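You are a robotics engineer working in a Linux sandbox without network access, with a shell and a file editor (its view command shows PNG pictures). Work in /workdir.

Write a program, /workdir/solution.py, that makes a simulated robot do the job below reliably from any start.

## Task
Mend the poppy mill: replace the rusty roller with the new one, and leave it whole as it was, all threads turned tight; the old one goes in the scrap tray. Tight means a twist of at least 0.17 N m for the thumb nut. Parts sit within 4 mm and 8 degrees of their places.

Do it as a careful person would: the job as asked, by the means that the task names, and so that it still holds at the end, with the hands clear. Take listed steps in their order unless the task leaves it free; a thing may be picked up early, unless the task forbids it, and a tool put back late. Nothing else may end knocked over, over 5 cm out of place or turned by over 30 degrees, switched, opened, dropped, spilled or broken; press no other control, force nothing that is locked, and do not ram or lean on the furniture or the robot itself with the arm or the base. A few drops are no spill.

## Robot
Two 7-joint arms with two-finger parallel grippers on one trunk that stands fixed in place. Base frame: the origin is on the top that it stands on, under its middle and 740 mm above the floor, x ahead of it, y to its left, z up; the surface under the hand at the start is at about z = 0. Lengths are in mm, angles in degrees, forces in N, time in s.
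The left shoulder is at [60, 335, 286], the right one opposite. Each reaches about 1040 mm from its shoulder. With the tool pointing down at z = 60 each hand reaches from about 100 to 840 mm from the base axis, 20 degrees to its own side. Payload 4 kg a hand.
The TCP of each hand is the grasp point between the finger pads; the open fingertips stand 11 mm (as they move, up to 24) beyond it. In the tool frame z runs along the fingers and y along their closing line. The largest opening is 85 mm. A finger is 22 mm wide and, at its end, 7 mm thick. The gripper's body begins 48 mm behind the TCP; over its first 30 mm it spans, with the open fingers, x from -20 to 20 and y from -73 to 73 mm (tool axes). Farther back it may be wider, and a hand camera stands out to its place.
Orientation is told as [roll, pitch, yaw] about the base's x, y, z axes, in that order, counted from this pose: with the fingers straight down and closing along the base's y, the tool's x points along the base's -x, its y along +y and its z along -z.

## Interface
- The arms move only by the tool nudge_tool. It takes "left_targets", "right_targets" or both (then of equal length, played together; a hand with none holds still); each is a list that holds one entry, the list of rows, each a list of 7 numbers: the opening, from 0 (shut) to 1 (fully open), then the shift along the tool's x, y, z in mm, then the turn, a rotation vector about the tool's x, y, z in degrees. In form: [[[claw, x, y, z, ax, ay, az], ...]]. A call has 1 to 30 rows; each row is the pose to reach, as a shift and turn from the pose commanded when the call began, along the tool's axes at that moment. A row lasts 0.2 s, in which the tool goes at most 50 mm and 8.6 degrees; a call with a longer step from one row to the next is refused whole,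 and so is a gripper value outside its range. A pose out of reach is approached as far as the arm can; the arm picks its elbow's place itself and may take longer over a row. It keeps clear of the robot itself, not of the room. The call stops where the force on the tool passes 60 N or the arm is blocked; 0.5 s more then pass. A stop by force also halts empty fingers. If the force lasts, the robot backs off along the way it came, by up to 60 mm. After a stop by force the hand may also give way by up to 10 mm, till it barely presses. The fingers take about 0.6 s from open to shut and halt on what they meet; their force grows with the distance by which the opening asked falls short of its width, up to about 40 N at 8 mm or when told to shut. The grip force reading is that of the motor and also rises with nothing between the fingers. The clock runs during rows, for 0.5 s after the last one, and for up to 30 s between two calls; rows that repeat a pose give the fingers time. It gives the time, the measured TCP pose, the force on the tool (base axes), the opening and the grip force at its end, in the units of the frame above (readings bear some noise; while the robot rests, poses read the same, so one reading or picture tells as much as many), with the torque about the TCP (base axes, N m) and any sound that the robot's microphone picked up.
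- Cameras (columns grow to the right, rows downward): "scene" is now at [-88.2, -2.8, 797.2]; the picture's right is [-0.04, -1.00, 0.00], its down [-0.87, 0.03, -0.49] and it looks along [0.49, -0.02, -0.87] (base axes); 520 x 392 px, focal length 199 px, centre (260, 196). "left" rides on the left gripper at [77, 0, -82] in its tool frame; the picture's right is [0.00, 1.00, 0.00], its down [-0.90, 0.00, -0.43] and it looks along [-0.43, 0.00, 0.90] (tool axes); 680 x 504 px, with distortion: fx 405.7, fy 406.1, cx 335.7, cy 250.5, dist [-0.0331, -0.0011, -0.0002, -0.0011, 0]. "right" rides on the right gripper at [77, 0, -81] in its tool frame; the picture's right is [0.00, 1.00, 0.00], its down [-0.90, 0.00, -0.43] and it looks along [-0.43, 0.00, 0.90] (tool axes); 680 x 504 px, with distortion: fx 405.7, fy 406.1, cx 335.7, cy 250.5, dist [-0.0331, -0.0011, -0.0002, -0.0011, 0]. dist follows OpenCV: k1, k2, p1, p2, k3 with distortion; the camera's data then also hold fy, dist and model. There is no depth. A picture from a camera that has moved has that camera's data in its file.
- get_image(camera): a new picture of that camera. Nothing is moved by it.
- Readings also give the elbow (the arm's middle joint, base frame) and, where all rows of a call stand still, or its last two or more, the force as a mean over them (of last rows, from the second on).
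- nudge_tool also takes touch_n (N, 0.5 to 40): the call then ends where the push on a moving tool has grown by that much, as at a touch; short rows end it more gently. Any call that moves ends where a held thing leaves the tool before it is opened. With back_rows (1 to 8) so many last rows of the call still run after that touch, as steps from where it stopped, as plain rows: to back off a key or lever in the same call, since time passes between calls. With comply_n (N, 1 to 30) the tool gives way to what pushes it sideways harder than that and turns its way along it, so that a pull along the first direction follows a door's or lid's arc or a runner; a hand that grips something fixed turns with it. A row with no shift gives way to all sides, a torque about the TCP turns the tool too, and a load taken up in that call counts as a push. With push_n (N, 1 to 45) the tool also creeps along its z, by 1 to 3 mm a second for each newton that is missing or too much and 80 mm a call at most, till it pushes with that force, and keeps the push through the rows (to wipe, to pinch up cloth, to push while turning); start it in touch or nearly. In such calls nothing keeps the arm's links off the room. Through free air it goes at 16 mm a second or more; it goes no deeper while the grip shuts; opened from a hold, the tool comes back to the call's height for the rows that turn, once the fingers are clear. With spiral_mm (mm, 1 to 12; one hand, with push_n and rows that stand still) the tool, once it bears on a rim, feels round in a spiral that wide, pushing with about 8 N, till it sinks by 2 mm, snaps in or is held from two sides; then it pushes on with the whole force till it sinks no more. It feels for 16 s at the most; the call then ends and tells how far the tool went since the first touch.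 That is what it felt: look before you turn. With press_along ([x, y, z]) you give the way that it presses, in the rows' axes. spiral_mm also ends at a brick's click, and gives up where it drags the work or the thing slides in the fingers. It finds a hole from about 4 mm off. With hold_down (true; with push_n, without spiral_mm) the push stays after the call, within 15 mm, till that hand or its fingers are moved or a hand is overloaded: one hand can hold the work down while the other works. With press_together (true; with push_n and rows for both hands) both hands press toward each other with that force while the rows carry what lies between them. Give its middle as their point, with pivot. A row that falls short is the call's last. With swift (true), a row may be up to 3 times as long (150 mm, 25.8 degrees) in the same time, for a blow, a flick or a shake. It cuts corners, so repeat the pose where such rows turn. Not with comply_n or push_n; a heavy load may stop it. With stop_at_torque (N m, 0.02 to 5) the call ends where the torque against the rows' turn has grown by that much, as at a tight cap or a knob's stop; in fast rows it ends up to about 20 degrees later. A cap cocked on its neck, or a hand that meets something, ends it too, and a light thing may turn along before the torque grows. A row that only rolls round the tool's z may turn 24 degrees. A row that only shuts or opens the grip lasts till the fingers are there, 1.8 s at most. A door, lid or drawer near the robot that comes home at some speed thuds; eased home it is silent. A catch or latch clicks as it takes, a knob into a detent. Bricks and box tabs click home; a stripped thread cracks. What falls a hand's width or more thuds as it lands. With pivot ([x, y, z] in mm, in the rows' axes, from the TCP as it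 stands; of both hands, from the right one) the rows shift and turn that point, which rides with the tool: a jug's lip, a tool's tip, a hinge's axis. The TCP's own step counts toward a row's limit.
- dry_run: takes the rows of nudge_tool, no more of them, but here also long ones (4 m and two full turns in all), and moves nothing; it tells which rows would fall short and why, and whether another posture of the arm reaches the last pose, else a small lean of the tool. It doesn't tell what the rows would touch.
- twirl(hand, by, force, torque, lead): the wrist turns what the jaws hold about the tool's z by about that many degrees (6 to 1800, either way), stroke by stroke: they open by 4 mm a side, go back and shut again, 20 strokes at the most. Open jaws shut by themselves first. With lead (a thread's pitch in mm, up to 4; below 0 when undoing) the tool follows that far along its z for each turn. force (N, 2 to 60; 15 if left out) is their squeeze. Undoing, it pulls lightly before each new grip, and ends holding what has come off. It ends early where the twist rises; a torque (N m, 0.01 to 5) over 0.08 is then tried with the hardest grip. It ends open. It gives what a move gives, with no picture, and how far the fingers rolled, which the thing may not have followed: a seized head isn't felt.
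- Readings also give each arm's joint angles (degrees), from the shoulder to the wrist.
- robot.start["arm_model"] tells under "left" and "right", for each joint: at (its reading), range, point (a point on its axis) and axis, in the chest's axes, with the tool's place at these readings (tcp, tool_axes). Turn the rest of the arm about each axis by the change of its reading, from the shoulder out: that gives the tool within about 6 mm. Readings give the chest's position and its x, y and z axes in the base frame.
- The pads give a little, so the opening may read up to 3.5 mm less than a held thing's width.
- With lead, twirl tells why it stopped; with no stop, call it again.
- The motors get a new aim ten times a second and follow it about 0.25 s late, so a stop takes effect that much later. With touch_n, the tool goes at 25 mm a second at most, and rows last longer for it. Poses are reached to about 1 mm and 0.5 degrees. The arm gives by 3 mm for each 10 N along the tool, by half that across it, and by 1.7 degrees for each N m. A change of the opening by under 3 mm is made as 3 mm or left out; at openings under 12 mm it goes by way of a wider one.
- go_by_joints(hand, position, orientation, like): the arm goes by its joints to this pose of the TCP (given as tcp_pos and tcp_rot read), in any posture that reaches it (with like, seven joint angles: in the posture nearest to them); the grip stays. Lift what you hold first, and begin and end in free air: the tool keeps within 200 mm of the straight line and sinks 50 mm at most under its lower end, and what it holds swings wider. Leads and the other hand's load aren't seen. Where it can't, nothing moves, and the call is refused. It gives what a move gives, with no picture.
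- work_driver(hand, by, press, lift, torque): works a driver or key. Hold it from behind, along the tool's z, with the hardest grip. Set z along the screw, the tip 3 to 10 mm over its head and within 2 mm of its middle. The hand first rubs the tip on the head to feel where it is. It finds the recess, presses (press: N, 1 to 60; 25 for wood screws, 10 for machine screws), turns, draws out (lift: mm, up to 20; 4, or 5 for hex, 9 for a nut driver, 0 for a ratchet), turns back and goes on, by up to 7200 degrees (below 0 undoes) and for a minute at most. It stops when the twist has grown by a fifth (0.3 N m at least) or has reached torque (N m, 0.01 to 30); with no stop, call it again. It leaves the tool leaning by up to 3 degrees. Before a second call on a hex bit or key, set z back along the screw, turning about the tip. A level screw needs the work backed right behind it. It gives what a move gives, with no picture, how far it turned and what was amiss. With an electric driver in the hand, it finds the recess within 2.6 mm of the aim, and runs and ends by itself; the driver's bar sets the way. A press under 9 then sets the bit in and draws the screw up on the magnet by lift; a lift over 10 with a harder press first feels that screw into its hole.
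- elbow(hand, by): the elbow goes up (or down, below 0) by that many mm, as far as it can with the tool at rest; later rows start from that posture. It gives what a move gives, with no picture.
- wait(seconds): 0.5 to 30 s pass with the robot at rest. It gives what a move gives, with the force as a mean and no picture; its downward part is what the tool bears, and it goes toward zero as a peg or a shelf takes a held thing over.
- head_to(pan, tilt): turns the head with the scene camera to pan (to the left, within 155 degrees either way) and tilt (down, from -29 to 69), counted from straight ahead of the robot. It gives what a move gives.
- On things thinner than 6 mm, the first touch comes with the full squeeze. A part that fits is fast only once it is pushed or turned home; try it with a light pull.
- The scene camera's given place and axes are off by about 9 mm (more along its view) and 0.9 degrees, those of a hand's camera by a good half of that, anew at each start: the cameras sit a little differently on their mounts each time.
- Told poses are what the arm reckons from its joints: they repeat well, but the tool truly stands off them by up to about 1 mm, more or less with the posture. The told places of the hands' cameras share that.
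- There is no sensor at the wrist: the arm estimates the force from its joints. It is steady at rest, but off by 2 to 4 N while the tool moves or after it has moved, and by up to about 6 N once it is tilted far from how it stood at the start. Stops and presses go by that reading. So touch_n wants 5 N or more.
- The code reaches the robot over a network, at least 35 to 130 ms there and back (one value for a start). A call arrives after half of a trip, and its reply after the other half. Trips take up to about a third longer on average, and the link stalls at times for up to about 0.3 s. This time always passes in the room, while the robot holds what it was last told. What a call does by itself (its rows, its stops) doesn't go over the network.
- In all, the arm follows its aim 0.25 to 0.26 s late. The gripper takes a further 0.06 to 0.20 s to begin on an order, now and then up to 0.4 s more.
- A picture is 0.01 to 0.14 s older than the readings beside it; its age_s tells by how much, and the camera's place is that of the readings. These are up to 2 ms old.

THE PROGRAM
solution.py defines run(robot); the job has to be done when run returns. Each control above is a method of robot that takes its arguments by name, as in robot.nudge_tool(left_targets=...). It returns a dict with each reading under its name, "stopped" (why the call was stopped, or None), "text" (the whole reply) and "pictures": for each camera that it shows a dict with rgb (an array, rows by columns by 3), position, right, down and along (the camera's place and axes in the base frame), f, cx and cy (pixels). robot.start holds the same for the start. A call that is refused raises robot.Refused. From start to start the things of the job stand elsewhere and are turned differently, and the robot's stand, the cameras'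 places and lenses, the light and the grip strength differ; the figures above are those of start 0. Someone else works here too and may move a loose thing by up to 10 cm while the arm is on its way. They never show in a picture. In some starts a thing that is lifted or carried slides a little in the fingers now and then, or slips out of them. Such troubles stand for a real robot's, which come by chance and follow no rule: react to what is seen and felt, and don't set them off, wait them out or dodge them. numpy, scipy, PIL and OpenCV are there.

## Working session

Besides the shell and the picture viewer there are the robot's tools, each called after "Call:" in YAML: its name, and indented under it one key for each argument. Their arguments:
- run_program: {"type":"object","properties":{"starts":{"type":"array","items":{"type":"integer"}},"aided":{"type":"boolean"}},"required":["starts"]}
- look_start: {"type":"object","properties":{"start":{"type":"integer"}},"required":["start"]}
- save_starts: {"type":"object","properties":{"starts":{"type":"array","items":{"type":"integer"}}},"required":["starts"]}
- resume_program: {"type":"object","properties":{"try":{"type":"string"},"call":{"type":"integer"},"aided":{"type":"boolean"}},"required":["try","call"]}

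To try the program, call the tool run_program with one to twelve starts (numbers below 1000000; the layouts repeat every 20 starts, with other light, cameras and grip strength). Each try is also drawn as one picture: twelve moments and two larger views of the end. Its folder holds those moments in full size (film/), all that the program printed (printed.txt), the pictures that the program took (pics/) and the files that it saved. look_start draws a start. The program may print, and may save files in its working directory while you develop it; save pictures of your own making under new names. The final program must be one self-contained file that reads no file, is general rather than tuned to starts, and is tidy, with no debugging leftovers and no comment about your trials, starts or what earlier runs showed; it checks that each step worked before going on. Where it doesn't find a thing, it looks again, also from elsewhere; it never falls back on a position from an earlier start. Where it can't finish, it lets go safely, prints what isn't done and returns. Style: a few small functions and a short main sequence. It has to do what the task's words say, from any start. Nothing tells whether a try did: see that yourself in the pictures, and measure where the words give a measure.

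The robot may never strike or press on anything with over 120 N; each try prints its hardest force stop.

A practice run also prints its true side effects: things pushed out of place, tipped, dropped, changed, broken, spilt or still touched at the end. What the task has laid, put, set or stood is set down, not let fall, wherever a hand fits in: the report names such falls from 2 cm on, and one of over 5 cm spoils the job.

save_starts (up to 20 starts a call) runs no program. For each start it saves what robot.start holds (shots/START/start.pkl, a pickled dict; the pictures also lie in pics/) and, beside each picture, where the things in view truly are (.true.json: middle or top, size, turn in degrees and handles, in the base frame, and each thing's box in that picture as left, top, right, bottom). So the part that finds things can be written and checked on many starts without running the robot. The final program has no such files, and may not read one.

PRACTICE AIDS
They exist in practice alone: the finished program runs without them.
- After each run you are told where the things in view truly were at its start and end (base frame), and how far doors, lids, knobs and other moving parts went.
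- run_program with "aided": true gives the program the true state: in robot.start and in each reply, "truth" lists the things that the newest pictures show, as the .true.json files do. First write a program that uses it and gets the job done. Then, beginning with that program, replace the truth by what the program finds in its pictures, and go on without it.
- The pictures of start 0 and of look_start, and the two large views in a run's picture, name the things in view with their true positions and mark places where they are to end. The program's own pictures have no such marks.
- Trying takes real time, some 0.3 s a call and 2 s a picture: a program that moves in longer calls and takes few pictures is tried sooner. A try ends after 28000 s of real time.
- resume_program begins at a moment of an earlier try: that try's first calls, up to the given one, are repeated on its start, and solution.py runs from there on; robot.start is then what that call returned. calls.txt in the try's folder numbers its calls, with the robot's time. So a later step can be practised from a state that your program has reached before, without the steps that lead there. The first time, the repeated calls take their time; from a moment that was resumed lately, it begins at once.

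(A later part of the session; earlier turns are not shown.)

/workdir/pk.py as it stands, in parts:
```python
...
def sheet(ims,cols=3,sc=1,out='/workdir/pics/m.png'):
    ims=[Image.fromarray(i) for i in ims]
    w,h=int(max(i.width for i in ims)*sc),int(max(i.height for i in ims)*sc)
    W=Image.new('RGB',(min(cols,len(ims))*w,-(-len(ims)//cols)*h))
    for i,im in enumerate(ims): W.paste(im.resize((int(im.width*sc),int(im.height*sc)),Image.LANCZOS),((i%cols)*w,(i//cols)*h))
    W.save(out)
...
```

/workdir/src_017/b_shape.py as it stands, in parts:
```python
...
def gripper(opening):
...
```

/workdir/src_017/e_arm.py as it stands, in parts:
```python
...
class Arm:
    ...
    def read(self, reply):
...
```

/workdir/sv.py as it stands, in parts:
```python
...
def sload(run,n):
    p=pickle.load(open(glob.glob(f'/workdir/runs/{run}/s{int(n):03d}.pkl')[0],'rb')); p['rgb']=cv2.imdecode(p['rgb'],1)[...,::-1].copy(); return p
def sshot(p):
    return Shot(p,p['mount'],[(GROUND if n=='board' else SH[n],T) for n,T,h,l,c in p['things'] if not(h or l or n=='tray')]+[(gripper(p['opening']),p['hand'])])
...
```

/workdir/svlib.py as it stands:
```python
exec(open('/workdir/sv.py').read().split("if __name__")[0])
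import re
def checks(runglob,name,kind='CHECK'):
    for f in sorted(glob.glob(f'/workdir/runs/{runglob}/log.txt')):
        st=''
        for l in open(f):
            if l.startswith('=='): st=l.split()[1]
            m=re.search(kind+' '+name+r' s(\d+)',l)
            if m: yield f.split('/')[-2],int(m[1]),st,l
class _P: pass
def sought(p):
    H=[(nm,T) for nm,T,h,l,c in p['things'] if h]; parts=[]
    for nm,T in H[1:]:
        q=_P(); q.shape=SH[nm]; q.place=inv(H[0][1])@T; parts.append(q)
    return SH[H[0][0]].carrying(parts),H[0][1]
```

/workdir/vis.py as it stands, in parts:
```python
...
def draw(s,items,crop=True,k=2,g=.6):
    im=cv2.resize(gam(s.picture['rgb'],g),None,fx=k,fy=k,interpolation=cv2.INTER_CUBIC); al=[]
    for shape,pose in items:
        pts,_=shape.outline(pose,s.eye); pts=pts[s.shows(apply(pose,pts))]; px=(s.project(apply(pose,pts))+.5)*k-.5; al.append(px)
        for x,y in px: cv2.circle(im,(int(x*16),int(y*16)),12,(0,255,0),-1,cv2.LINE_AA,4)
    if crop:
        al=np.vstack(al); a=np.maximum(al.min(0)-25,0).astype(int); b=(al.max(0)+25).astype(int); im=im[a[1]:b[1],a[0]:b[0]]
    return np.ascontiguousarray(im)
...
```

Call:
run_program:
  starts: [512,513,514,515,516,517,518,519,520,521,522,526]
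  aided: true

```text
start 512: the program ran to its end; ended at 1010 s after 479 calls; force stops 0; side effects: none; picture: runs/017_start512/film.png
truly, at the start (base frame, mm): poppy mill stand middle [275.0, -22.0, 66.0], turned -44.0 degrees; crank roller middle [303.0, -25.0, 64.0], turned -44.0 degrees; roller middle [350.0, 319.0, 31.0], turned 110.0 degrees; bearing bridge middle [275.0, -22.0, 94.0], turned -44.0 degrees; poppy hopper middle [275.0, -22.0, 141.0], turned -44.0 degrees; thumb nut middle [245.0, 6.0, 114.0], turned -44.0 degrees; thumb nut middle [304.0, -51.0, 114.0], turned -44.0 degrees; rusty roller middle [263.0, -35.0, 76.0], turned -44.0 degrees; scrap tray top [310.0, -215.0, 18.0], turned -90.0 degrees; poppy mill leaflet middle [585.0, 50.0, 133.0], turned -90.0 degrees; poppy mill board middle [310.0, 50.0, 17.0], turned -90.0 degrees; scrap tray middle [310.0, -215.0, 25.0], turned -90.0 degrees
truly, at the end (base frame, mm): poppy mill stand middle [275.0, -23.0, 66.0], turned -44.0 degrees; crank roller middle [303.0, -26.0, 64.0], turned -44.0 degrees; roller middle [262.0, -36.0, 76.0], turned -44.0 degrees; bearing bridge middle [274.0, -23.0, 94.0], turned -44.0 degrees; poppy hopper middle [274.0, -24.0, 140.0], turned -44.0 degrees; thumb nut middle [245.0, 5.0, 114.0], turned -28.0 degrees; thumb nut middle [304.0, -52.0, 114.0], turned -50.0 degrees; rusty roller middle [306.0, -216.0, 35.0], turned -90.0 degrees; scrap tray top [310.0, -215.0, 18.0], turned -90.0 degrees
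On the way to install the new roller: the new roller is not where it was
On the way to install the new roller: it slipped out of the fingers
The mill is mended, and the rusty roller is in the scrap tray.

start 513: the program ran to its end; ended at 1060 s after 459 calls; force stops 0; side effects: none; picture: runs/017_start513/film.png
truly, at the start (base frame, mm): poppy mill stand middle [252.0, 135.0, 66.0], turned -65.0 degrees; crank roller middle [278.0, 122.0, 64.0], turned -65.0 degrees; roller middle [386.0, 361.0, 31.0], turned -113.0 degrees; bearing bridge middle [252.0, 135.0, 94.0], turned -65.0 degrees; poppy hopper middle [252.0, 135.0, 141.0], turned -65.0 degrees; thumb nut middle [269.0, 98.0, 114.0], turned -65.0 degrees; rusty roller middle [236.0, 127.0, 76.0], turned -65.0 degrees; scrap tray top [315.0, -128.0, 18.0], turned -91.0 degrees; poppy mill board middle [321.0, 137.0, 17.0], turned -91.0 degrees; scrap tray middle [315.0, -128.0, 25.0], turned -91.0 degrees; poppy mill leaflet middle [623.0, 92.0, 133.0], turned -86.0 degrees
truly, at the end (base frame, mm): poppy mill stand middle [252.0, 136.0, 66.0], turned -67.0 degrees; crank roller middle [277.0, 122.0, 64.0], turned -67.0 degrees; roller middle [236.0, 130.0, 76.0], turned -67.0 degrees; bearing bridge middle [253.0, 137.0, 94.0], turned -67.0 degrees; poppy hopper middle [253.0, 137.0, 140.0], turned -67.0 degrees; thumb nut middle [236.0, 174.0, 114.0], turned -57.0 degrees; thumb nut middle [269.0, 98.0, 114.0], turned -80.0 degrees; rusty roller middle [309.0, -127.0, 35.0], turned -91.0 degrees; scrap tray top [315.0, -128.0, 18.0], turned -91.0 degrees
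On the way to install the hopper: the hopper is not where it was
The mill is mended, and the rusty roller is in the scrap tray.

start 514: the program ran to its end; ended at 942 s after 420 calls; force stops 0; side effects: none; picture: runs/017_start514/film.png
truly, at the start (base frame, mm): poppy mill stand middle [365.0, -59.0, 66.0], turned -59.0 degrees; crank roller middle [392.0, -69.0, 64.0], turned -59.0 degrees; roller middle [337.0, 202.0, 33.0], turned -93.0 degrees; bearing bridge middle [365.0, -59.0, 94.0], turned -59.0 degrees; poppy hopper middle [365.0, -59.0, 141.0], turned -59.0 degrees; thumb nut middle [344.0, -24.0, 114.0], turned -59.0 degrees; thumb nut middle [386.0, -94.0, 114.0], turned -59.0 degrees; rusty roller middle [350.0, -68.0, 76.0], turned -59.0 degrees; scrap tray top [310.0, -297.0, 18.0], turned -93.0 degrees; poppy mill leaflet middle [635.0, -50.0, 133.0], turned -90.0 degrees; scrap tray middle [310.0, -297.0, 25.0], turned -93.0 degrees; poppy mill board middle [324.0, -32.0, 17.0], turned -93.0 degrees
truly, at the end (base frame, mm): poppy mill stand middle [365.0, -59.0, 66.0], turned -59.0 degrees; crank roller middle [392.0, -69.0, 64.0], turned -59.0 degrees; roller middle [350.0, -68.0, 76.0], turned -59.0 degrees; bearing bridge middle [365.0, -59.0, 94.0], turned -59.0 degrees; poppy hopper middle [366.0, -58.0, 140.0], turned -59.0 degrees; thumb nut middle [344.0, -24.0, 114.0], turned -41.0 degrees; rusty roller middle [306.0, -297.0, 35.0], turned -94.0 degrees; scrap tray top [310.0, -297.0, 18.0], turned -93.0 degrees; scrap tray middle [310.0, -297.0, 25.0], turned -93.0 degrees
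The mill is mended, and the rusty roller is in the scrap tray.

start 515: the program ran to its end; ended at 1004 s after 460 calls; force stops 0; side effects: none; picture: runs/017_start515/film.png
truly, at the start (base frame, mm): poppy mill stand middle [267.0, 42.0, 66.0], turned -107.0 degrees; crank roller middle [277.0, 16.0, 64.0], turned -107.0 degrees; roller middle [371.0, 332.0, 31.0], turned -72.0 degrees; bearing bridge middle [267.0, 42.0, 94.0], turned -107.0 degrees; poppy hopper middle [267.0, 42.0, 141.0], turned -107.0 degrees; thumb nut middle [279.0, 81.0, 114.0], turned -107.0 degrees; thumb nut middle [255.0, 3.0, 114.0], turned -107.0 degrees; rusty roller middle [250.0, 48.0, 76.0], turned -107.0 degrees; scrap tray top [310.0, -215.0, 18.0], turned -90.0 degrees; poppy mill leaflet middle [585.0, 50.0, 133.0], turned -90.0 degrees; scrap tray middle [310.0, -215.0, 25.0], turned -90.0 degrees; poppy mill board middle [310.0, 50.0, 17.0], turned -90.0 degrees
truly, at the end (base frame, mm): poppy mill stand middle [267.0, 41.0, 66.0], turned -108.0 degrees; crank roller middle [277.0, 14.0, 64.0], turned -108.0 degrees; roller middle [250.0, 47.0, 76.0], turned -109.0 degrees; bearing bridge middle [267.0, 40.0, 94.0], turned -108.0 degrees; poppy hopper middle [267.0, 40.0, 140.0], turned -109.0 degrees; thumb nut middle [254.0, 2.0, 114.0], turned -106.0 degrees; rusty roller middle [304.0, -215.0, 35.0], turned -90.0 degrees; scrap tray top [310.0, -215.0, 18.0], turned -90.0 degrees
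On the way to install the new roller: it did not come up with the hand
The mill is mended, and the rusty roller is in the scrap tray.

start 516: the program ran to its end; ended at 1019 s after 502 calls; force stops 0; side effects: none; picture: runs/017_start516/film.png
truly, at the start (base frame, mm): poppy mill stand middle [266.0, -103.0, 66.0], turned -109.0 degrees; crank roller middle [276.0, -131.0, 64.0], turned -109.0 degrees; roller middle [370.0, 189.0, 31.0], turned -103.0 degrees; bearing bridge middle [266.0, -103.0, 94.0], turned -109.0 degrees; poppy hopper middle [266.0, -103.0, 141.0], turned -109.0 degrees; rusty roller middle [249.0, -98.0, 76.0], turned -109.0 degrees; scrap tray top [330.0, -326.0, 18.0], turned -88.0 degrees; scrap tray middle [330.0, -326.0, 25.0], turned -88.0 degrees; poppy mill leaflet middle [634.0, -57.0, 133.0], turned -89.0 degrees; poppy mill board middle [321.0, -61.0, 17.0], turned -88.0 degrees
truly, at the end (base frame, mm): poppy mill stand middle [266.0, -103.0, 66.0], turned -109.0 degrees; crank roller middle [275.0, -130.0, 64.0], turned -108.0 degrees; roller middle [250.0, -97.0, 76.0], turned -109.0 degrees; bearing bridge middle [266.0, -102.0, 94.0], turned -109.0 degrees; poppy hopper middle [266.0, -102.0, 140.0], turned -109.0 degrees; thumb nut middle [279.0, -64.0, 114.0], turned -160.0 degrees; rusty roller middle [341.0, -326.0, 35.0], turned -88.0 degrees; scrap tray top [330.0, -326.0, 18.0], turned -88.0 degrees; scrap tray middle [330.0, -326.0, 25.0], turned -88.0 degrees
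On the way to scrap the rusty roller: the fingers met something on the way down
On the way to scrap the rusty roller: the fingers met something on the way down
On the way to install the thumb nut: the thumb nut is not where it was
The mill is mended, and the rusty roller is in the scrap tray.

start 517: the program ran to its end; ended at 984 s after 467 calls; force stops 0; side effects: none; picture: runs/017_start517/film.png
truly, at the start (base frame, mm): poppy mill stand middle [329.0, -165.0, 66.0], turned -59.0 degrees; crank roller middle [356.0, -175.0, 64.0], turned -59.0 degrees; roller middle [421.0, 155.0, 31.0], turned -77.0 degrees; bearing bridge middle [329.0, -165.0, 94.0], turned -59.0 degrees; poppy hopper middle [329.0, -165.0, 141.0], turned -59.0 degrees; thumb nut middle [308.0, -130.0, 114.0], turned -59.0 degrees; thumb nut middle [351.0, -200.0, 114.0], turned -59.0 degrees; rusty roller middle [314.0, -174.0, 76.0], turned -59.0 degrees; scrap tray top [343.0, -356.0, 18.0], turned -90.0 degrees; scrap tray middle [343.0, -356.0, 25.0], turned -90.0 degrees; poppy mill leaflet middle [635.0, -100.0, 133.0], turned -90.0 degrees; poppy mill board middle [341.0, -91.0, 17.0], turned -90.0 degrees
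truly, at the end (base frame, mm): poppy mill stand middle [329.0, -166.0, 66.0], turned -59.0 degrees; crank roller middle [356.0, -176.0, 64.0], turned -59.0 degrees; roller middle [315.0, -176.0, 76.0], turned -59.0 degrees; bearing bridge middle [330.0, -167.0, 94.0], turned -59.0 degrees; poppy hopper middle [330.0, -166.0, 140.0], turned -59.0 degrees; thumb nut middle [308.0, -131.0, 114.0], turned -74.0 degrees; thumb nut middle [350.0, -201.0, 114.0], turned -116.0 degrees; rusty roller middle [339.0, -356.0, 35.0], turned -90.0 degrees; scrap tray top [343.0, -356.0, 18.0], turned -90.0 degrees; scrap tray middle [343.0, -356.0, 25.0], turned -90.0 degrees
On the way to install the bridge: it did not come up with the hand
On the way to install the thumb nut: the thumb nut is not where it was
The mill is mended, and the rusty roller is in the scrap tray.

start 518: the program ran to its end; ended at 927 s after 426 calls; force stops 0; side effects: none; picture: runs/017_start518/film.png
truly, at the start (base frame, mm): poppy mill stand middle [338.0, -148.0, 66.0], turned -63.0 degrees; crank roller middle [364.0, -160.0, 64.0], turned -63.0 degrees; roller middle [322.0, 220.0, 31.0], turned -180.0 degrees; bearing bridge middle [338.0, -148.0, 94.0], turned -63.0 degrees; poppy hopper middle [338.0, -148.0, 141.0], turned -63.0 degrees; thumb nut middle [319.0, -111.0, 114.0], turned -63.0 degrees; thumb nut middle [357.0, -184.0, 114.0], turned -63.0 degrees; rusty roller middle [322.0, -156.0, 76.0], turned -63.0 degrees; scrap tray top [287.0, -339.0, 18.0], turned -90.0 degrees; poppy mill leaflet middle [577.0, -102.0, 133.0], turned -90.0 degrees; scrap tray middle [287.0, -339.0, 25.0], turned -90.0 degrees; poppy mill board middle [288.0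, -74.0, 17.0], turned -90.0 degrees
truly, at the end (base frame, mm): poppy mill stand middle [339.0, -148.0, 66.0], turned -61.0 degrees; crank roller middle [365.0, -159.0, 64.0], turned -61.0 degrees; roller middle [322.0, -156.0, 76.0], turned 119.0 degrees; bearing bridge middle [339.0, -148.0, 94.0], turned -62.0 degrees; poppy hopper middle [339.0, -148.0, 140.0], turned -62.0 degrees; thumb nut middle [319.0, -112.0, 114.0], turned -86.0 degrees; thumb nut middle [358.0, -184.0, 114.0], turned -69.0 degrees; rusty roller middle [282.0, -340.0, 35.0], turned -91.0 degrees; scrap tray top [287.0, -339.0, 18.0], turned -90.0 degrees; scrap tray middle [287.0, -339.0, 25.0], turned -90.0 degrees
The mill is mended, and the rusty roller is in the scrap tray.

start 519: the program ran to its end; ended at 954 s after 429 calls; force stops 0; side effects: none; picture: runs/017_start519/film.png
truly, at the start (base frame, mm): poppy mill stand middle [398.0, 48.0, 66.0], turned -54.0 degrees; crank roller middle [426.0, 40.0, 64.0], turned -54.0 degrees; roller middle [382.0, 233.0, 31.0], turned 79.0 degrees; bearing bridge middle [398.0, 48.0, 94.0], turned -54.0 degrees; poppy hopper middle [398.0, 48.0, 141.0], turned -54.0 degrees; thumb nut middle [374.0, 82.0, 114.0], turned -54.0 degrees; thumb nut middle [422.0, 15.0, 114.0], turned -54.0 degrees; rusty roller middle [384.0, 38.0, 76.0], turned -54.0 degrees; scrap tray top [349.0, -261.0, 18.0], turned -88.0 degrees; scrap tray middle [349.0, -261.0, 25.0], turned -88.0 degrees; poppy mill leaflet middle [635.0, -3.0, 133.0], turned -89.0 degrees; poppy mill board middle [339.0, 4.0, 17.0], turned -88.0 degrees
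truly, at the end (base frame, mm): poppy mill stand middle [398.0, 48.0, 66.0], turned -55.0 degrees; crank roller middle [425.0, 40.0, 64.0], turned -55.0 degrees; roller middle [383.0, 37.0, 76.0], turned 125.0 degrees; bearing bridge middle [398.0, 49.0, 94.0], turned -55.0 degrees; poppy hopper middle [397.0, 48.0, 140.0], turned -55.0 degrees; thumb nut middle [374.0, 81.0, 114.0], turned -44.0 degrees; thumb nut middle [422.0, 14.0, 114.0], turned -73.0 degrees; rusty roller middle [346.0, -261.0, 35.0], turned -88.0 degrees; scrap tray top [349.0, -261.0, 18.0], turned -88.0 degrees; scrap tray middle [349.0, -261.0, 25.0], turned -88.0 degrees
The mill is mended, and the rusty roller is in the scrap tray.

start 520: the program ran to its end; ended at 1005 s after 480 calls; force stops 0; side effects: none; picture: runs/017_start520/film.png
truly, at the start (base frame, mm): poppy mill stand middle [306.0, 30.0, 66.0], turned -111.0 degrees; crank roller middle [315.0, 3.0, 64.0], turned -111.0 degrees; roller middle [374.0, 234.0, 31.0], turned -101.0 degrees; bearing bridge middle [306.0, 30.0, 94.0], turned -111.0 degrees; poppy hopper middle [306.0, 30.0, 141.0], turned -111.0 degrees; thumb nut middle [321.0, 69.0, 114.0], turned -111.0 degrees; thumb nut middle [292.0, -8.0, 114.0], turned -111.0 degrees; rusty roller middle [290.0, 36.0, 76.0], turned -111.0 degrees; scrap tray top [303.0, -277.0, 18.0], turned -90.0 degrees; poppy mill leaflet middle [585.0, -50.0, 133.0], turned -90.0 degrees; poppy mill board middle [301.0, -12.0, 17.0], turned -90.0 degrees; scrap tray middle [303.0, -277.0, 25.0], turned -90.0 degrees
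truly, at the end (base frame, mm): poppy mill stand middle [306.0, 30.0, 66.0], turned -110.0 degrees; crank roller middle [315.0, 3.0, 64.0], turned -110.0 degrees; roller middle [290.0, 36.0, 76.0], turned -110.0 degrees; bearing bridge middle [306.0, 30.0, 94.0], turned -111.0 degrees; poppy hopper middle [306.0, 31.0, 140.0], turned -111.0 degrees; thumb nut middle [292.0, -9.0, 114.0], turned -131.0 degrees; rusty roller middle [296.0, -281.0, 35.0], turned -89.0 degrees; scrap tray top [303.0, -281.0, 18.0], turned -90.0 degrees; scrap tray middle [303.0, -281.0, 25.0], turned -90.0 degrees
On the way to scrap the rusty roller: it slipped out of the fingers
On the way to install the new roller: it did not come up with the hand
The mill is mended, and the rusty roller is in the scrap tray.

start 521: the program ran to its end; ended at 946 s after 451 calls; force stops 0; side effects: none; picture: runs/017_start521/film.png
truly, at the start (base frame, mm): poppy mill stand middle [337.0, -49.0, 66.0], turned -61.0 degrees; crank roller middle [364.0, -60.0, 64.0], turned -61.0 degrees; roller middle [343.0, 277.0, 31.0], turned -52.0 degrees; bearing bridge middle [337.0, -49.0, 94.0], turned -61.0 degrees; poppy hopper middle [337.0, -49.0, 141.0], turned -61.0 degrees; thumb nut middle [317.0, -13.0, 114.0], turned -61.0 degrees; thumb nut middle [357.0, -84.0, 114.0], turned -61.0 degrees; rusty roller middle [322.0, -57.0, 76.0], turned -61.0 degrees; scrap tray top [322.0, -303.0, 18.0], turned -90.0 degrees; scrap tray middle [322.0, -303.0, 25.0], turned -90.0 degrees; poppy mill leaflet middle [609.0, 97.0, 133.0], turned -91.0 degrees; poppy mill board middle [320.0, -38.0, 17.0], turned -90.0 degrees
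truly, at the end (base frame, mm): poppy mill stand middle [336.0, -49.0, 66.0], turned -61.0 degrees; crank roller middle [362.0, -61.0, 64.0], turned -61.0 degrees; roller middle [319.0, -58.0, 76.0], turned 119.0 degrees; bearing bridge middle [336.0, -50.0, 94.0], turned -61.0 degrees; poppy hopper middle [336.0, -51.0, 140.0], turned -61.0 degrees; thumb nut middle [316.0, -13.0, 114.0], turned -46.0 degrees; thumb nut middle [355.0, -85.0, 114.0], turned -76.0 degrees; rusty roller middle [320.0, -304.0, 35.0], turned -90.0 degrees; scrap tray top [322.0, -303.0, 18.0], turned -90.0 degrees; scrap tray middle [322.0, -303.0, 25.0], turned -90.0 degrees
The mill is mended, and the rusty roller is in the scrap tray.

start 522: the program ran to its end; ended at 975 s after 438 calls; force stops 0; side effects: none; picture: runs/017_start522/film.png
truly, at the start (base frame, mm): poppy mill stand middle [281.0, -37.0, 66.0], turned -57.0 degrees; crank roller middle [308.0, -46.0, 64.0], turned -57.0 degrees; roller middle [309.0, 189.0, 31.0], turned 95.0 degrees; bearing bridge middle [281.0, -37.0, 94.0], turned -57.0 degrees; poppy hopper middle [281.0, -37.0, 141.0], turned -57.0 degrees; thumb nut middle [259.0, -3.0, 114.0], turned -57.0 degrees; thumb nut middle [304.0, -71.0, 114.0], turned -57.0 degrees; rusty roller middle [266.0, -47.0, 76.0], turned -57.0 degrees; scrap tray top [337.0, -330.0, 18.0], turned -90.0 degrees; poppy mill leaflet middle [621.0, -86.0, 133.0], turned -90.0 degrees; scrap tray middle [337.0, -330.0, 25.0], turned -90.0 degrees; poppy mill board middle [339.0, -65.0, 17.0], turned -90.0 degrees
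truly, at the end (base frame, mm): poppy mill stand middle [281.0, -40.0, 66.0], turned -57.0 degrees; crank roller middle [308.0, -49.0, 64.0], turned -57.0 degrees; roller middle [267.0, -50.0, 76.0], turned 123.0 degrees; bearing bridge middle [281.0, -40.0, 94.0], turned -57.0 degrees; poppy hopper middle [281.0, -41.0, 140.0], turned -57.0 degrees; thumb nut middle [259.0, -6.0, 114.0], turned -52.0 degrees; thumb nut middle [303.0, -74.0, 114.0], turned -76.0 degrees; rusty roller middle [346.0, -330.0, 35.0], turned -91.0 degrees; scrap tray top [337.0, -330.0, 18.0], turned -90.0 degrees; scrap tray middle [337.0, -330.0, 25.0], turned -90.0 degrees
The mill is mended, and the rusty roller is in the scrap tray.

start 526: the program ran to its end; ended at 873 s after 431 calls; force stops 1, the hardest at 60 N; side effects: none; picture: runs/017_start526/film.png
truly, at the start (base frame, mm): poppy mill stand middle [277.0, -53.0, 66.0], turned -108.0 degrees; crank roller middle [287.0, -79.0, 64.0], turned -108.0 degrees; roller middle [321.0, 251.0, 31.0], turned 170.0 degrees; bearing bridge middle [277.0, -53.0, 94.0], turned -108.0 degrees; poppy hopper middle [277.0, -53.0, 141.0], turned -108.0 degrees; thumb nut middle [290.0, -14.0, 114.0], turned -108.0 degrees; thumb nut middle [265.0, -92.0, 114.0], turned -108.0 degrees; rusty roller middle [260.0, -47.0, 76.0], turned -108.0 degrees; scrap tray top [331.0, -344.0, 18.0], turned -91.0 degrees; poppy mill board middle [334.0, -79.0, 17.0], turned -91.0 degrees; scrap tray middle [331.0, -344.0, 25.0], turned -91.0 degrees; poppy mill leaflet middle [624.0, -83.0, 133.0], turned -89.0 degrees
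truly, at the end (base frame, mm): poppy mill stand middle [278.0, -53.0, 66.0], turned -108.0 degrees; crank roller middle [288.0, -80.0, 64.0], turned -108.0 degrees; roller middle [321.0, 249.0, 31.0], turned 170.0 degrees; bearing bridge middle [439.0, 100.0, 26.0], turned -91.0 degrees; poppy hopper middle [445.0, -339.0, 58.0], turned 90.0 degrees; thumb nut middle [446.0, -170.0, 23.0], turned -105.0 degrees; thumb nut middle [388.0, -197.0, 23.0], turned -105.0 degrees; rusty roller middle [447.0, -118.0, 31.0], turned 179.0 degrees; scrap tray top [331.0, -344.0, 18.0], turned -91.0 degrees; scrap tray middle [331.0, -344.0, 25.0], turned -91.0 degrees
On the way to scrap the rusty roller: stopped in row 1 (right hand): the force on the tool passed its limit at 60 N (the readings are from after the stop); the commanded pose is now the measured one
On the way to scrap the rusty roller: the fingers met something on the way down
On the way to scrap the rusty roller: the fingers met something on the way down
On the way to scrap the rusty roller: the fingers met something on the way down
On the way to scrap the rusty roller: stopped in row 1 (left hand): the held thing left the tool; the commanded pose is now the measured one
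On the way to scrap the rusty roller: the fingers met something on the way down
On the way to scrap the rusty roller: the fingers met something on the way down
On the way to scrap the rusty roller: the fingers met something on the way down
On the way to scrap the rusty roller: it found no way there; nothing moved
On the way to scrap the rusty roller: it found no way there; nothing moved
On the way to scrap the rusty roller: it found no way there; nothing moved
On the way to scrap the rusty roller: it found no way there; nothing moved
Stopped: too many mishaps with the rusty roller. Not done: scrap the rusty roller, install the new roller, install the bridge, install the thumb nut, install the thumb nut, install the hopper.
```

```bash
cd /workdir; python3 ev.py 017 | cut -c1-600; python3 lv.py 017/526 '== pick rusty' 0 48 0 | cut -c1-190
```

```text
512 !roller not where; F new roller s42(401,265,31)e0 0/86; inst; !roller slipped; F new roller s47(396,198,31)e1 0/86; inst; inst; inst; inst; inst; !tray. mended; END rt2256 cpu92
513 inst; inst; inst; inst; !hopper not where; F hopper s71(420,-50,14)e1 0/0; inst; !tray. mended; END rt2295 cpu82
514 inst; inst; inst; inst; inst; !tray. mended; END rt2155 cpu68
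515 !roller not come up; F new roller s42(362,329,31)e1 0/27; inst; inst; inst; inst; inst; !tray. mended; END rt2275 cpu88
516 !roller met something; F rusty roller s37(251,-96,76)e2 10/11; !roller met something; F rusty roller s43(251,-96,76)e2 10/11; inst; inst; !nut not where; F s66(441,-195,26)e2 0/0; inst; inst; inst; !tray. mended; END rt2288 cpu108
517 inst; !bridge not come up; F bridge s48(269,72,14)e1 0/0; inst; inst; !nut not where; F s68(438,-22,26)e1 0/0; inst; inst; !tray. mended; END rt2194 cpu110
518 inst; inst; inst; inst; inst; !tray. mended; END rt2050 cpu58
519 inst; inst; inst; inst; inst; !tray. mended; END rt2066 cpu67
520 !roller slipped; F rusty roller s38(302,-295,35)e0 0/2; !roller not come up; F new roller s47(370,232,31)e1 0/12; inst; inst; inst; inst; inst; !tray. mended; END rt2157 cpu102
521 inst; inst; inst; inst; inst; !tray. mended; END rt2076 cpu63
522 inst; inst; inst; inst; inst; !tray. mended; END rt2146 cpu66
526 PRINT On the way to scrap the rusty roller: stopped in row 1 (right hand): the force on th; !roller met something; F rusty roller s41(263,-46,76)e1 10/11; !roller met something; F rusty roller s47(263,-46,76)e1 10/11; !roller met something; F rusty roller s53(263,-46,76)e1 10/11; PRINT On the way to scrap the rusty roller: stopped in row 1 (left hand): the held thing l; !roller met something; F rusty roller s63(262,-47,76)e1 10/11; !roller met something; F rusty roller s69(262,-47,76)e1 10/11; !roller met something; F rusty roller s75(262,-47,76)e1 10/11; !roller no way; !roller no way; !r
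== pick rusty roller rt1003
#218 r go_by > 248.3 -42.7 203.4 y162 o71.6 F 2 0 -1 J 54 12 -2 114 1 54 -75
#219 r c0.8 z-1 > 248.3 -43.2 204.7 y0,10,162 o71.6 F 2 0 -2 
#220 r c0.5 z0 > 248.3 -43.1 204.6 y0,10,162 o45.5 F 2 0 -2 
#221 r c0.5 z46 > 248.8 -43.5 157.9 y-0,10,162 o45.5 F 1 -1 1 
   CHECK mill s33 74 at 278.3 -53.5 14 -108.3 0 0 moved 0.6 -0.3 0 -0.1 ERR -0.4 0.3 -0.4
   CHECK rusty roller s34 86 at 262.6 -47.2 76 161.8 10 0 moved -0.5 -1 -0.1 0.1 ERR -1.2 -1.3 -0.2
#224 r c0.5 z20 > 251.9 -43.7 138.2 y-0,10,162 o45.9 F 2 0 1 
#225 r c0.5 z30t > 257.0 -43.9 112.3 y-1,10,162 o45.9 F 0 -2 9 
   CHECK rusty roller s35 81 at 262.3 -46.8 76 162 10 0 moved 0.4 -0.3 0.1 0.1 ERR -0.8 -1.5 -0.2
#227 r c0.5 z4 > 257.1 -43.1 112.0 y-1,10,162 o46.9 F -1 0 17 
#228 r c0.5 z4 > 257.3 -43.0 111.8 y-1,10,162 o47.5 F -1 0 23 
#229 r c0.5 z3 > 257.5 -42.7 111.8 y-1,10,162 o47.9 F -2 1 29 
#230 r c0.0 z0 > 256.2 -45.0 112.9 y-1,10,162 o39.9 F 2 -3 0 stops so far: 1, the hardest at 60 N the force on the tool passed its limit at 60 N (the readings are from after the
PRINT On the way to scrap the rusty roller: stopped in row 1 (right hand): the force on the tool passed its limit at 60 N (the readings are from after the stop); the comm
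#231 r c0.5 z0 > 256.2 -45.1 112.6 y-1,10,162 o46.5 F 1 -1 -1 stops so far: 1, the hardest at 60 N
#232 r c0.5 z-165 > 256.9 -46.3 280.4 y-1,10,162 o46.5 F 1 -1 -1 stops so far: 1, the hardest at 60 N
#233 r c0.5 z0 > 256.6 -44.4 279.6 y162 o46.5 F 1 0 -1 stops so far: 1, the hardest at 60 N
#234 r go_by > 296.7 -29.9 279.8 y-128 o46.5 F 1 0 -1 J 49 12 -3 98 1 70 -0 stops so far: 1, the hardest at 60 N
== pick rusty roller rt1049
#236 r go_by > 248.1 -43.3 203.9 y-19 o46.5 F 1 0 0 J 52 12 -5 114 2 54 103 stops so far: 1, the hardest at 60 N
#237 r c0.5 z-0 > 248.0 -43.4 204.0 y-0,-10,-18 o46.5 F 1 0 -1 stops so far: 1, the hardest at 60 N
#238 r c0.5 z46 > 246.9 -44.1 157.8 y0,-10,-18 o46.5 F 1 0 -1 stops so far: 1, the hardest at 60 N
   CHECK mill s37 63 at 279.2 -52.4 14 -108.6 0 0 moved -1.3 0.5 0 -0.3 ERR 0.9 1 -0.5
   CHECK rusty roller s38 97 at 262.9 -46.2 76 161.7 10 0 moved 0 -0.7 0 0.3 ERR 0.5 1.1 -0.1
#241 r c0.5 z20 > 253.5 -42.7 138.1 y0,-10,-18 o46.5 F 0 0 0 stops so far: 1, the hardest at 60 N
#242 r c0.5 z-0 > 252.6 -42.6 138.1 y0,-10,-18 o46.5 F 0 0 0 stops so far: 1, the hardest at 60 N
#243 r c0.5 z30t > 256.6 -44.0 112.9 y0,-10,-18 o46.5 F 1 -1 1 stops so far: 1, the hardest at 60 N TOUCH
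PRINT On the way to scrap the rusty roller: the fingers met something on the way down
#244 r c0.5 z-165 > 256.7 -43.2 279.6 y0,-10,-18 o46.5 F 1 0 -1 stops so far: 1, the hardest at 60 N
#245 r c0.5 z-0 > 256.9 -44.2 280.1 y-18 o46.5 F 0 0 -1 stops so far: 1, the hardest at 60 N
#246 r go_by > 280.0 -21.7 279.6 y-125 o46.5 F 0 0 0 J 54 12 -0 99 -0 70 1 stops so far: 1, the hardest at 60 N
#248 r go_by > 213.8 24.7 203.5 y-125 o46.5 F 3 0 0 J 65 17 -2 106 0 56 -12 stops so far: 1, the hardest at 60 N
#249 r c0.5 z12 > 215.5 24.8 191.3 y-125 o46.5 F 1 0 0 stops so far: 1, the hardest at 60 N
#251 r c0.5 z-13 > 215.7 24.7 204.1 y-125 o46.5 F 1 0 -1 stops so far: 1, the hardest at 60 N
#252 r go_by > 306.0 -124.8 203.3 y-125 o46.5 F 1 2 0 J 34 10 -7 117 1 53 14 stops so far: 1, the hardest at 60 N
#253 r c0.5 z12 > 304.5 -124.6 191.4 y-125 o46.5 F 2 0 0 stops so far: 1, the hardest at 60 N
   FIND rusty roller s41 1:89/9 83 25 84 r87/7 84 at 263 -46 76 161.7 10 0 moved -0.1 -0.2 0 -0.1 ERR -1.4 0.3 0 tilt10/11
#255 r c0.5 z-89 > 304.2 -125.0 280.4 y-125 o46.5 F 1 0 0 stops so far: 1, the hardest at 60 N
#256 r go_by > 297.5 -28.1 280.1 y-128 o46.5 F 2 0 0 J 50 12 -1 98 0 70 0 stops so far: 1, the hardest at 60 N
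== pick rusty roller rt1140
#258 r go_by > 249.3 -42.2 204.2 y162 o46.5 F 2 0 0 J 54 12 -4 113 1 54 -76 stops so far: 1, the hardest at 60 N
#259 r c0.5 z0 > 248.7 -42.2 204.0 y-0,10,161 o46.5 F 1 0 -1 stops so far: 1, the hardest at 60 N
#260 r c0.5 z46 > 248.7 -42.3 157.6 y-0,10,162 o46.5 F 0 0 -1 stops so far: 1, the hardest at 60 N
   CHECK mill s43 67 at 279.2 -52.4 14 -108.2 0 0 moved 0 0 0 0.4 ERR -0.9 -1 -0.5
   CHECK rusty roller s44 86 at 262.6 -46 76 161.8 10 0 moved 0.3 -0.8 0.1 -0.1 ERR -0.2 -1.1 0
#263 r c0.5 z20 > 252.4 -43.0 137.5 y0,10,162 o46.5 F 1 0 -1 stops so far: 1, the hardest at 60 N
#264 r c0.5 z-1 > 252.3 -41.8 138.5 y-0,10,162 o46.5 F 1 -1 -1 stops so far: 1, the hardest at 60 N
#265 r c0.5 z0 > 252.1 -42.9 138.6 y0,10,162 o46.5 F 0 -1 -1 stops so far: 1, the hardest at 60 N
```

```bash
cd /workdir; python3 lv.py 017/516 '== pick rusty' 0 11 -a | cut -c1-150
```

```text
== pick rusty roller rt1032
#217 r go_by > 236.6 -91.4 203.9 y161 o72.7 F -1 2 1 J 48 7 -6 121 1 53 -73
#218 r c0.8 z-0 > 237.3 -91.9 204.3 y-0,10,161 o72.7 F 0 1 2 
#219 r c0.5 z0 > 237.4 -92.0 204.2 y-0,10,161 o45.6 F 0 1 2 
#220 r c0.5 z46 > 237.1 -92.3 157.8 y0,10,161 o45.6 F 0 1 1 
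   CHECK mill s33 70 at 266.8 -101.9 14 -109.3 0 0 moved -0.4 -0.4 0 0.1 ERR 0.9 -2 -0.1
   CHECK rusty roller s34 77 at 250.3 -96.2 76 161 10 0 moved -0.1 0.1 0 0.2 ERR 0.3 -1.8 0.1
#223 r c0.5 z20 > 239.9 -92.7 137.9 y0,10,161 o45.6 F 0 2 0 
#224 r c0.5 z30t > 244.9 -93.3 113.5 y0,10,161 o45.6 F 0 2 2 TOUCH
PRINT On the way to scrap the rusty roller: the fingers met something on the way down
#225 r c0.5 z-164 > 244.1 -93.7 280.0 y0,10,161 o45.6 F -2 1 0 
#226 r c0.5 z0 > 245.5 -93.4 279.9 y161 o45.6 F -2 2 1 
== pick rusty roller rt1112
#239 r go_by > 237.1 -91.6 203.9 y-19 o45.6 F 0 1 0 J 38 7 -17 120 3 53 104
#240 r c0.5 z-0 > 236.7 -91.0 204.7 y0,-10,-20 o45.6 F 0 2 0 
#241 r c0.5 z46 > 235.9 -91.5 157.3 y0,-10,-19 o45.6 F -1 1 0 
   CHECK mill s39 65 at 267.1 -101.7 14 -109.5 0 0 moved -0.2 0.2 0 -0.3 ERR -0.7 2.2 -0.2
   CHECK rusty roller s40 96 at 250.6 -96 76 160.5 10 0 moved 0 0.2 0 0 ERR -0.1 2.1 0.0
#244 r c0.5 z20 > 240.2 -92.3 138.0 y-0,-10,-20 o45.6 F -1 0 0 
#245 r c0.5 z30t > 245.1 -93.8 113.2 y-0,-10,-19 o45.6 F 1 1 1 TOUCH
PRINT On the way to scrap the rusty roller: the fingers met something on the way down
#246 r c0.5 z-164 > 244.7 -94.2 280.3 y0,-10,-19 o45.6 F -1 0 0 
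#247 r c0.5 z0 > 245.1 -93.8 280.0 y-19 o45.6 F 0 1 0 
#248 r go_by > 269.2 -72.8 279.7 y-129 o45.6 F -1 1 2 J 42 6 -9 106 1 69 -0
== pick rusty roller rt1204
#260 r go_by > 237.2 -90.9 203.9 y160 o45.6 F 0 0 2 J 45 7 -10 120 2 53 -75
#261 r c0.5 z-0 > 237.1 -91.3 204.3 y0,10,160 o45.6 F 0 1 0 
#262 r c0.5 z46 > 236.6 -91.0 157.1 y-0,10,161 o45.6 F 0 1 1 
   CHECK mill s45 73 at 267 -102 14 -109.2 0 0 moved 0.3 0 0 0.3 ERR 0.7 -1.9 -0.2
   CHECK rusty roller s46 87 at 250.3 -96.3 76 161 10 0 moved 0.1 0.1 0 0.2 ERR 0.2 -1.7 0.0
#265 r c0.5 z19 > 240.2 -92.7 138.3 y0,10,161 o45.6 F -1 1 0 
#266 r c0.5 z30t > 245.2 -94.3 110.2 y0,10,161 o45.6 F -2 1 7 
   CHECK rusty roller s47 57 at 250.2 -96.3 76 160.9 10 0 moved 0.2 0.1 0 -0.1 ERR 0.4 -1.7 0.1
#268 r c0.5 z2 > 244.9 -94.5 109.5 y-0,10,161 o45.6 F 0 2 8 
#269 r c0.5 z1 > 244.9 -94.0 107.7 y0,10,161 o45.6 F -2 2 5 
#270 r c0.5 z-1 > 244.9 -94.6 107.4 y0,10,161 o45.6 F -2 3 4 
```

```bash
cd /workdir; grep MOUNT runs/017_start5{16,26}/log.txt | cut -c15-; python3 - <<'E'
exec(open('svlib.py').read())
ims=[]
for r,n in (('526',35),('516',47),('515',35),('520',35)):
    p=sload('017_start'+r,n); s=sshot(p); s.screens=[]
    ims.append(draw(s,[(gripper(p['opening']),p['hand']),sought(p)],crop=False,k=2)[330:930,300:1050])
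sheet(ims,2,1)
E
```

```text
516/log.txt:   MOUNT -1.89 -5.49 -3.56 -0.13 0.09 -0.01 mill 265.7 -102.6 14.0 -108.9 0.0 0.0
516/log.txt:   MOUNT 1.03 -2.77 2.47 -0.33 0.12 -0.23 mill 266.5 -102.1 14.0 -109.0 0.0 0.0
526/log.txt:   MOUNT -2.14 2.80 -2.29 -0.34 -0.25 -0.35 mill 277.9 -52.5 14.0 -107.8 0.0 0.0
526/log.txt:   MOUNT -0.40 -3.60 -6.94 -0.09 -0.16 0.22 mill 278.5 -52.3 14.0 -107.9 0.0 0.0
```

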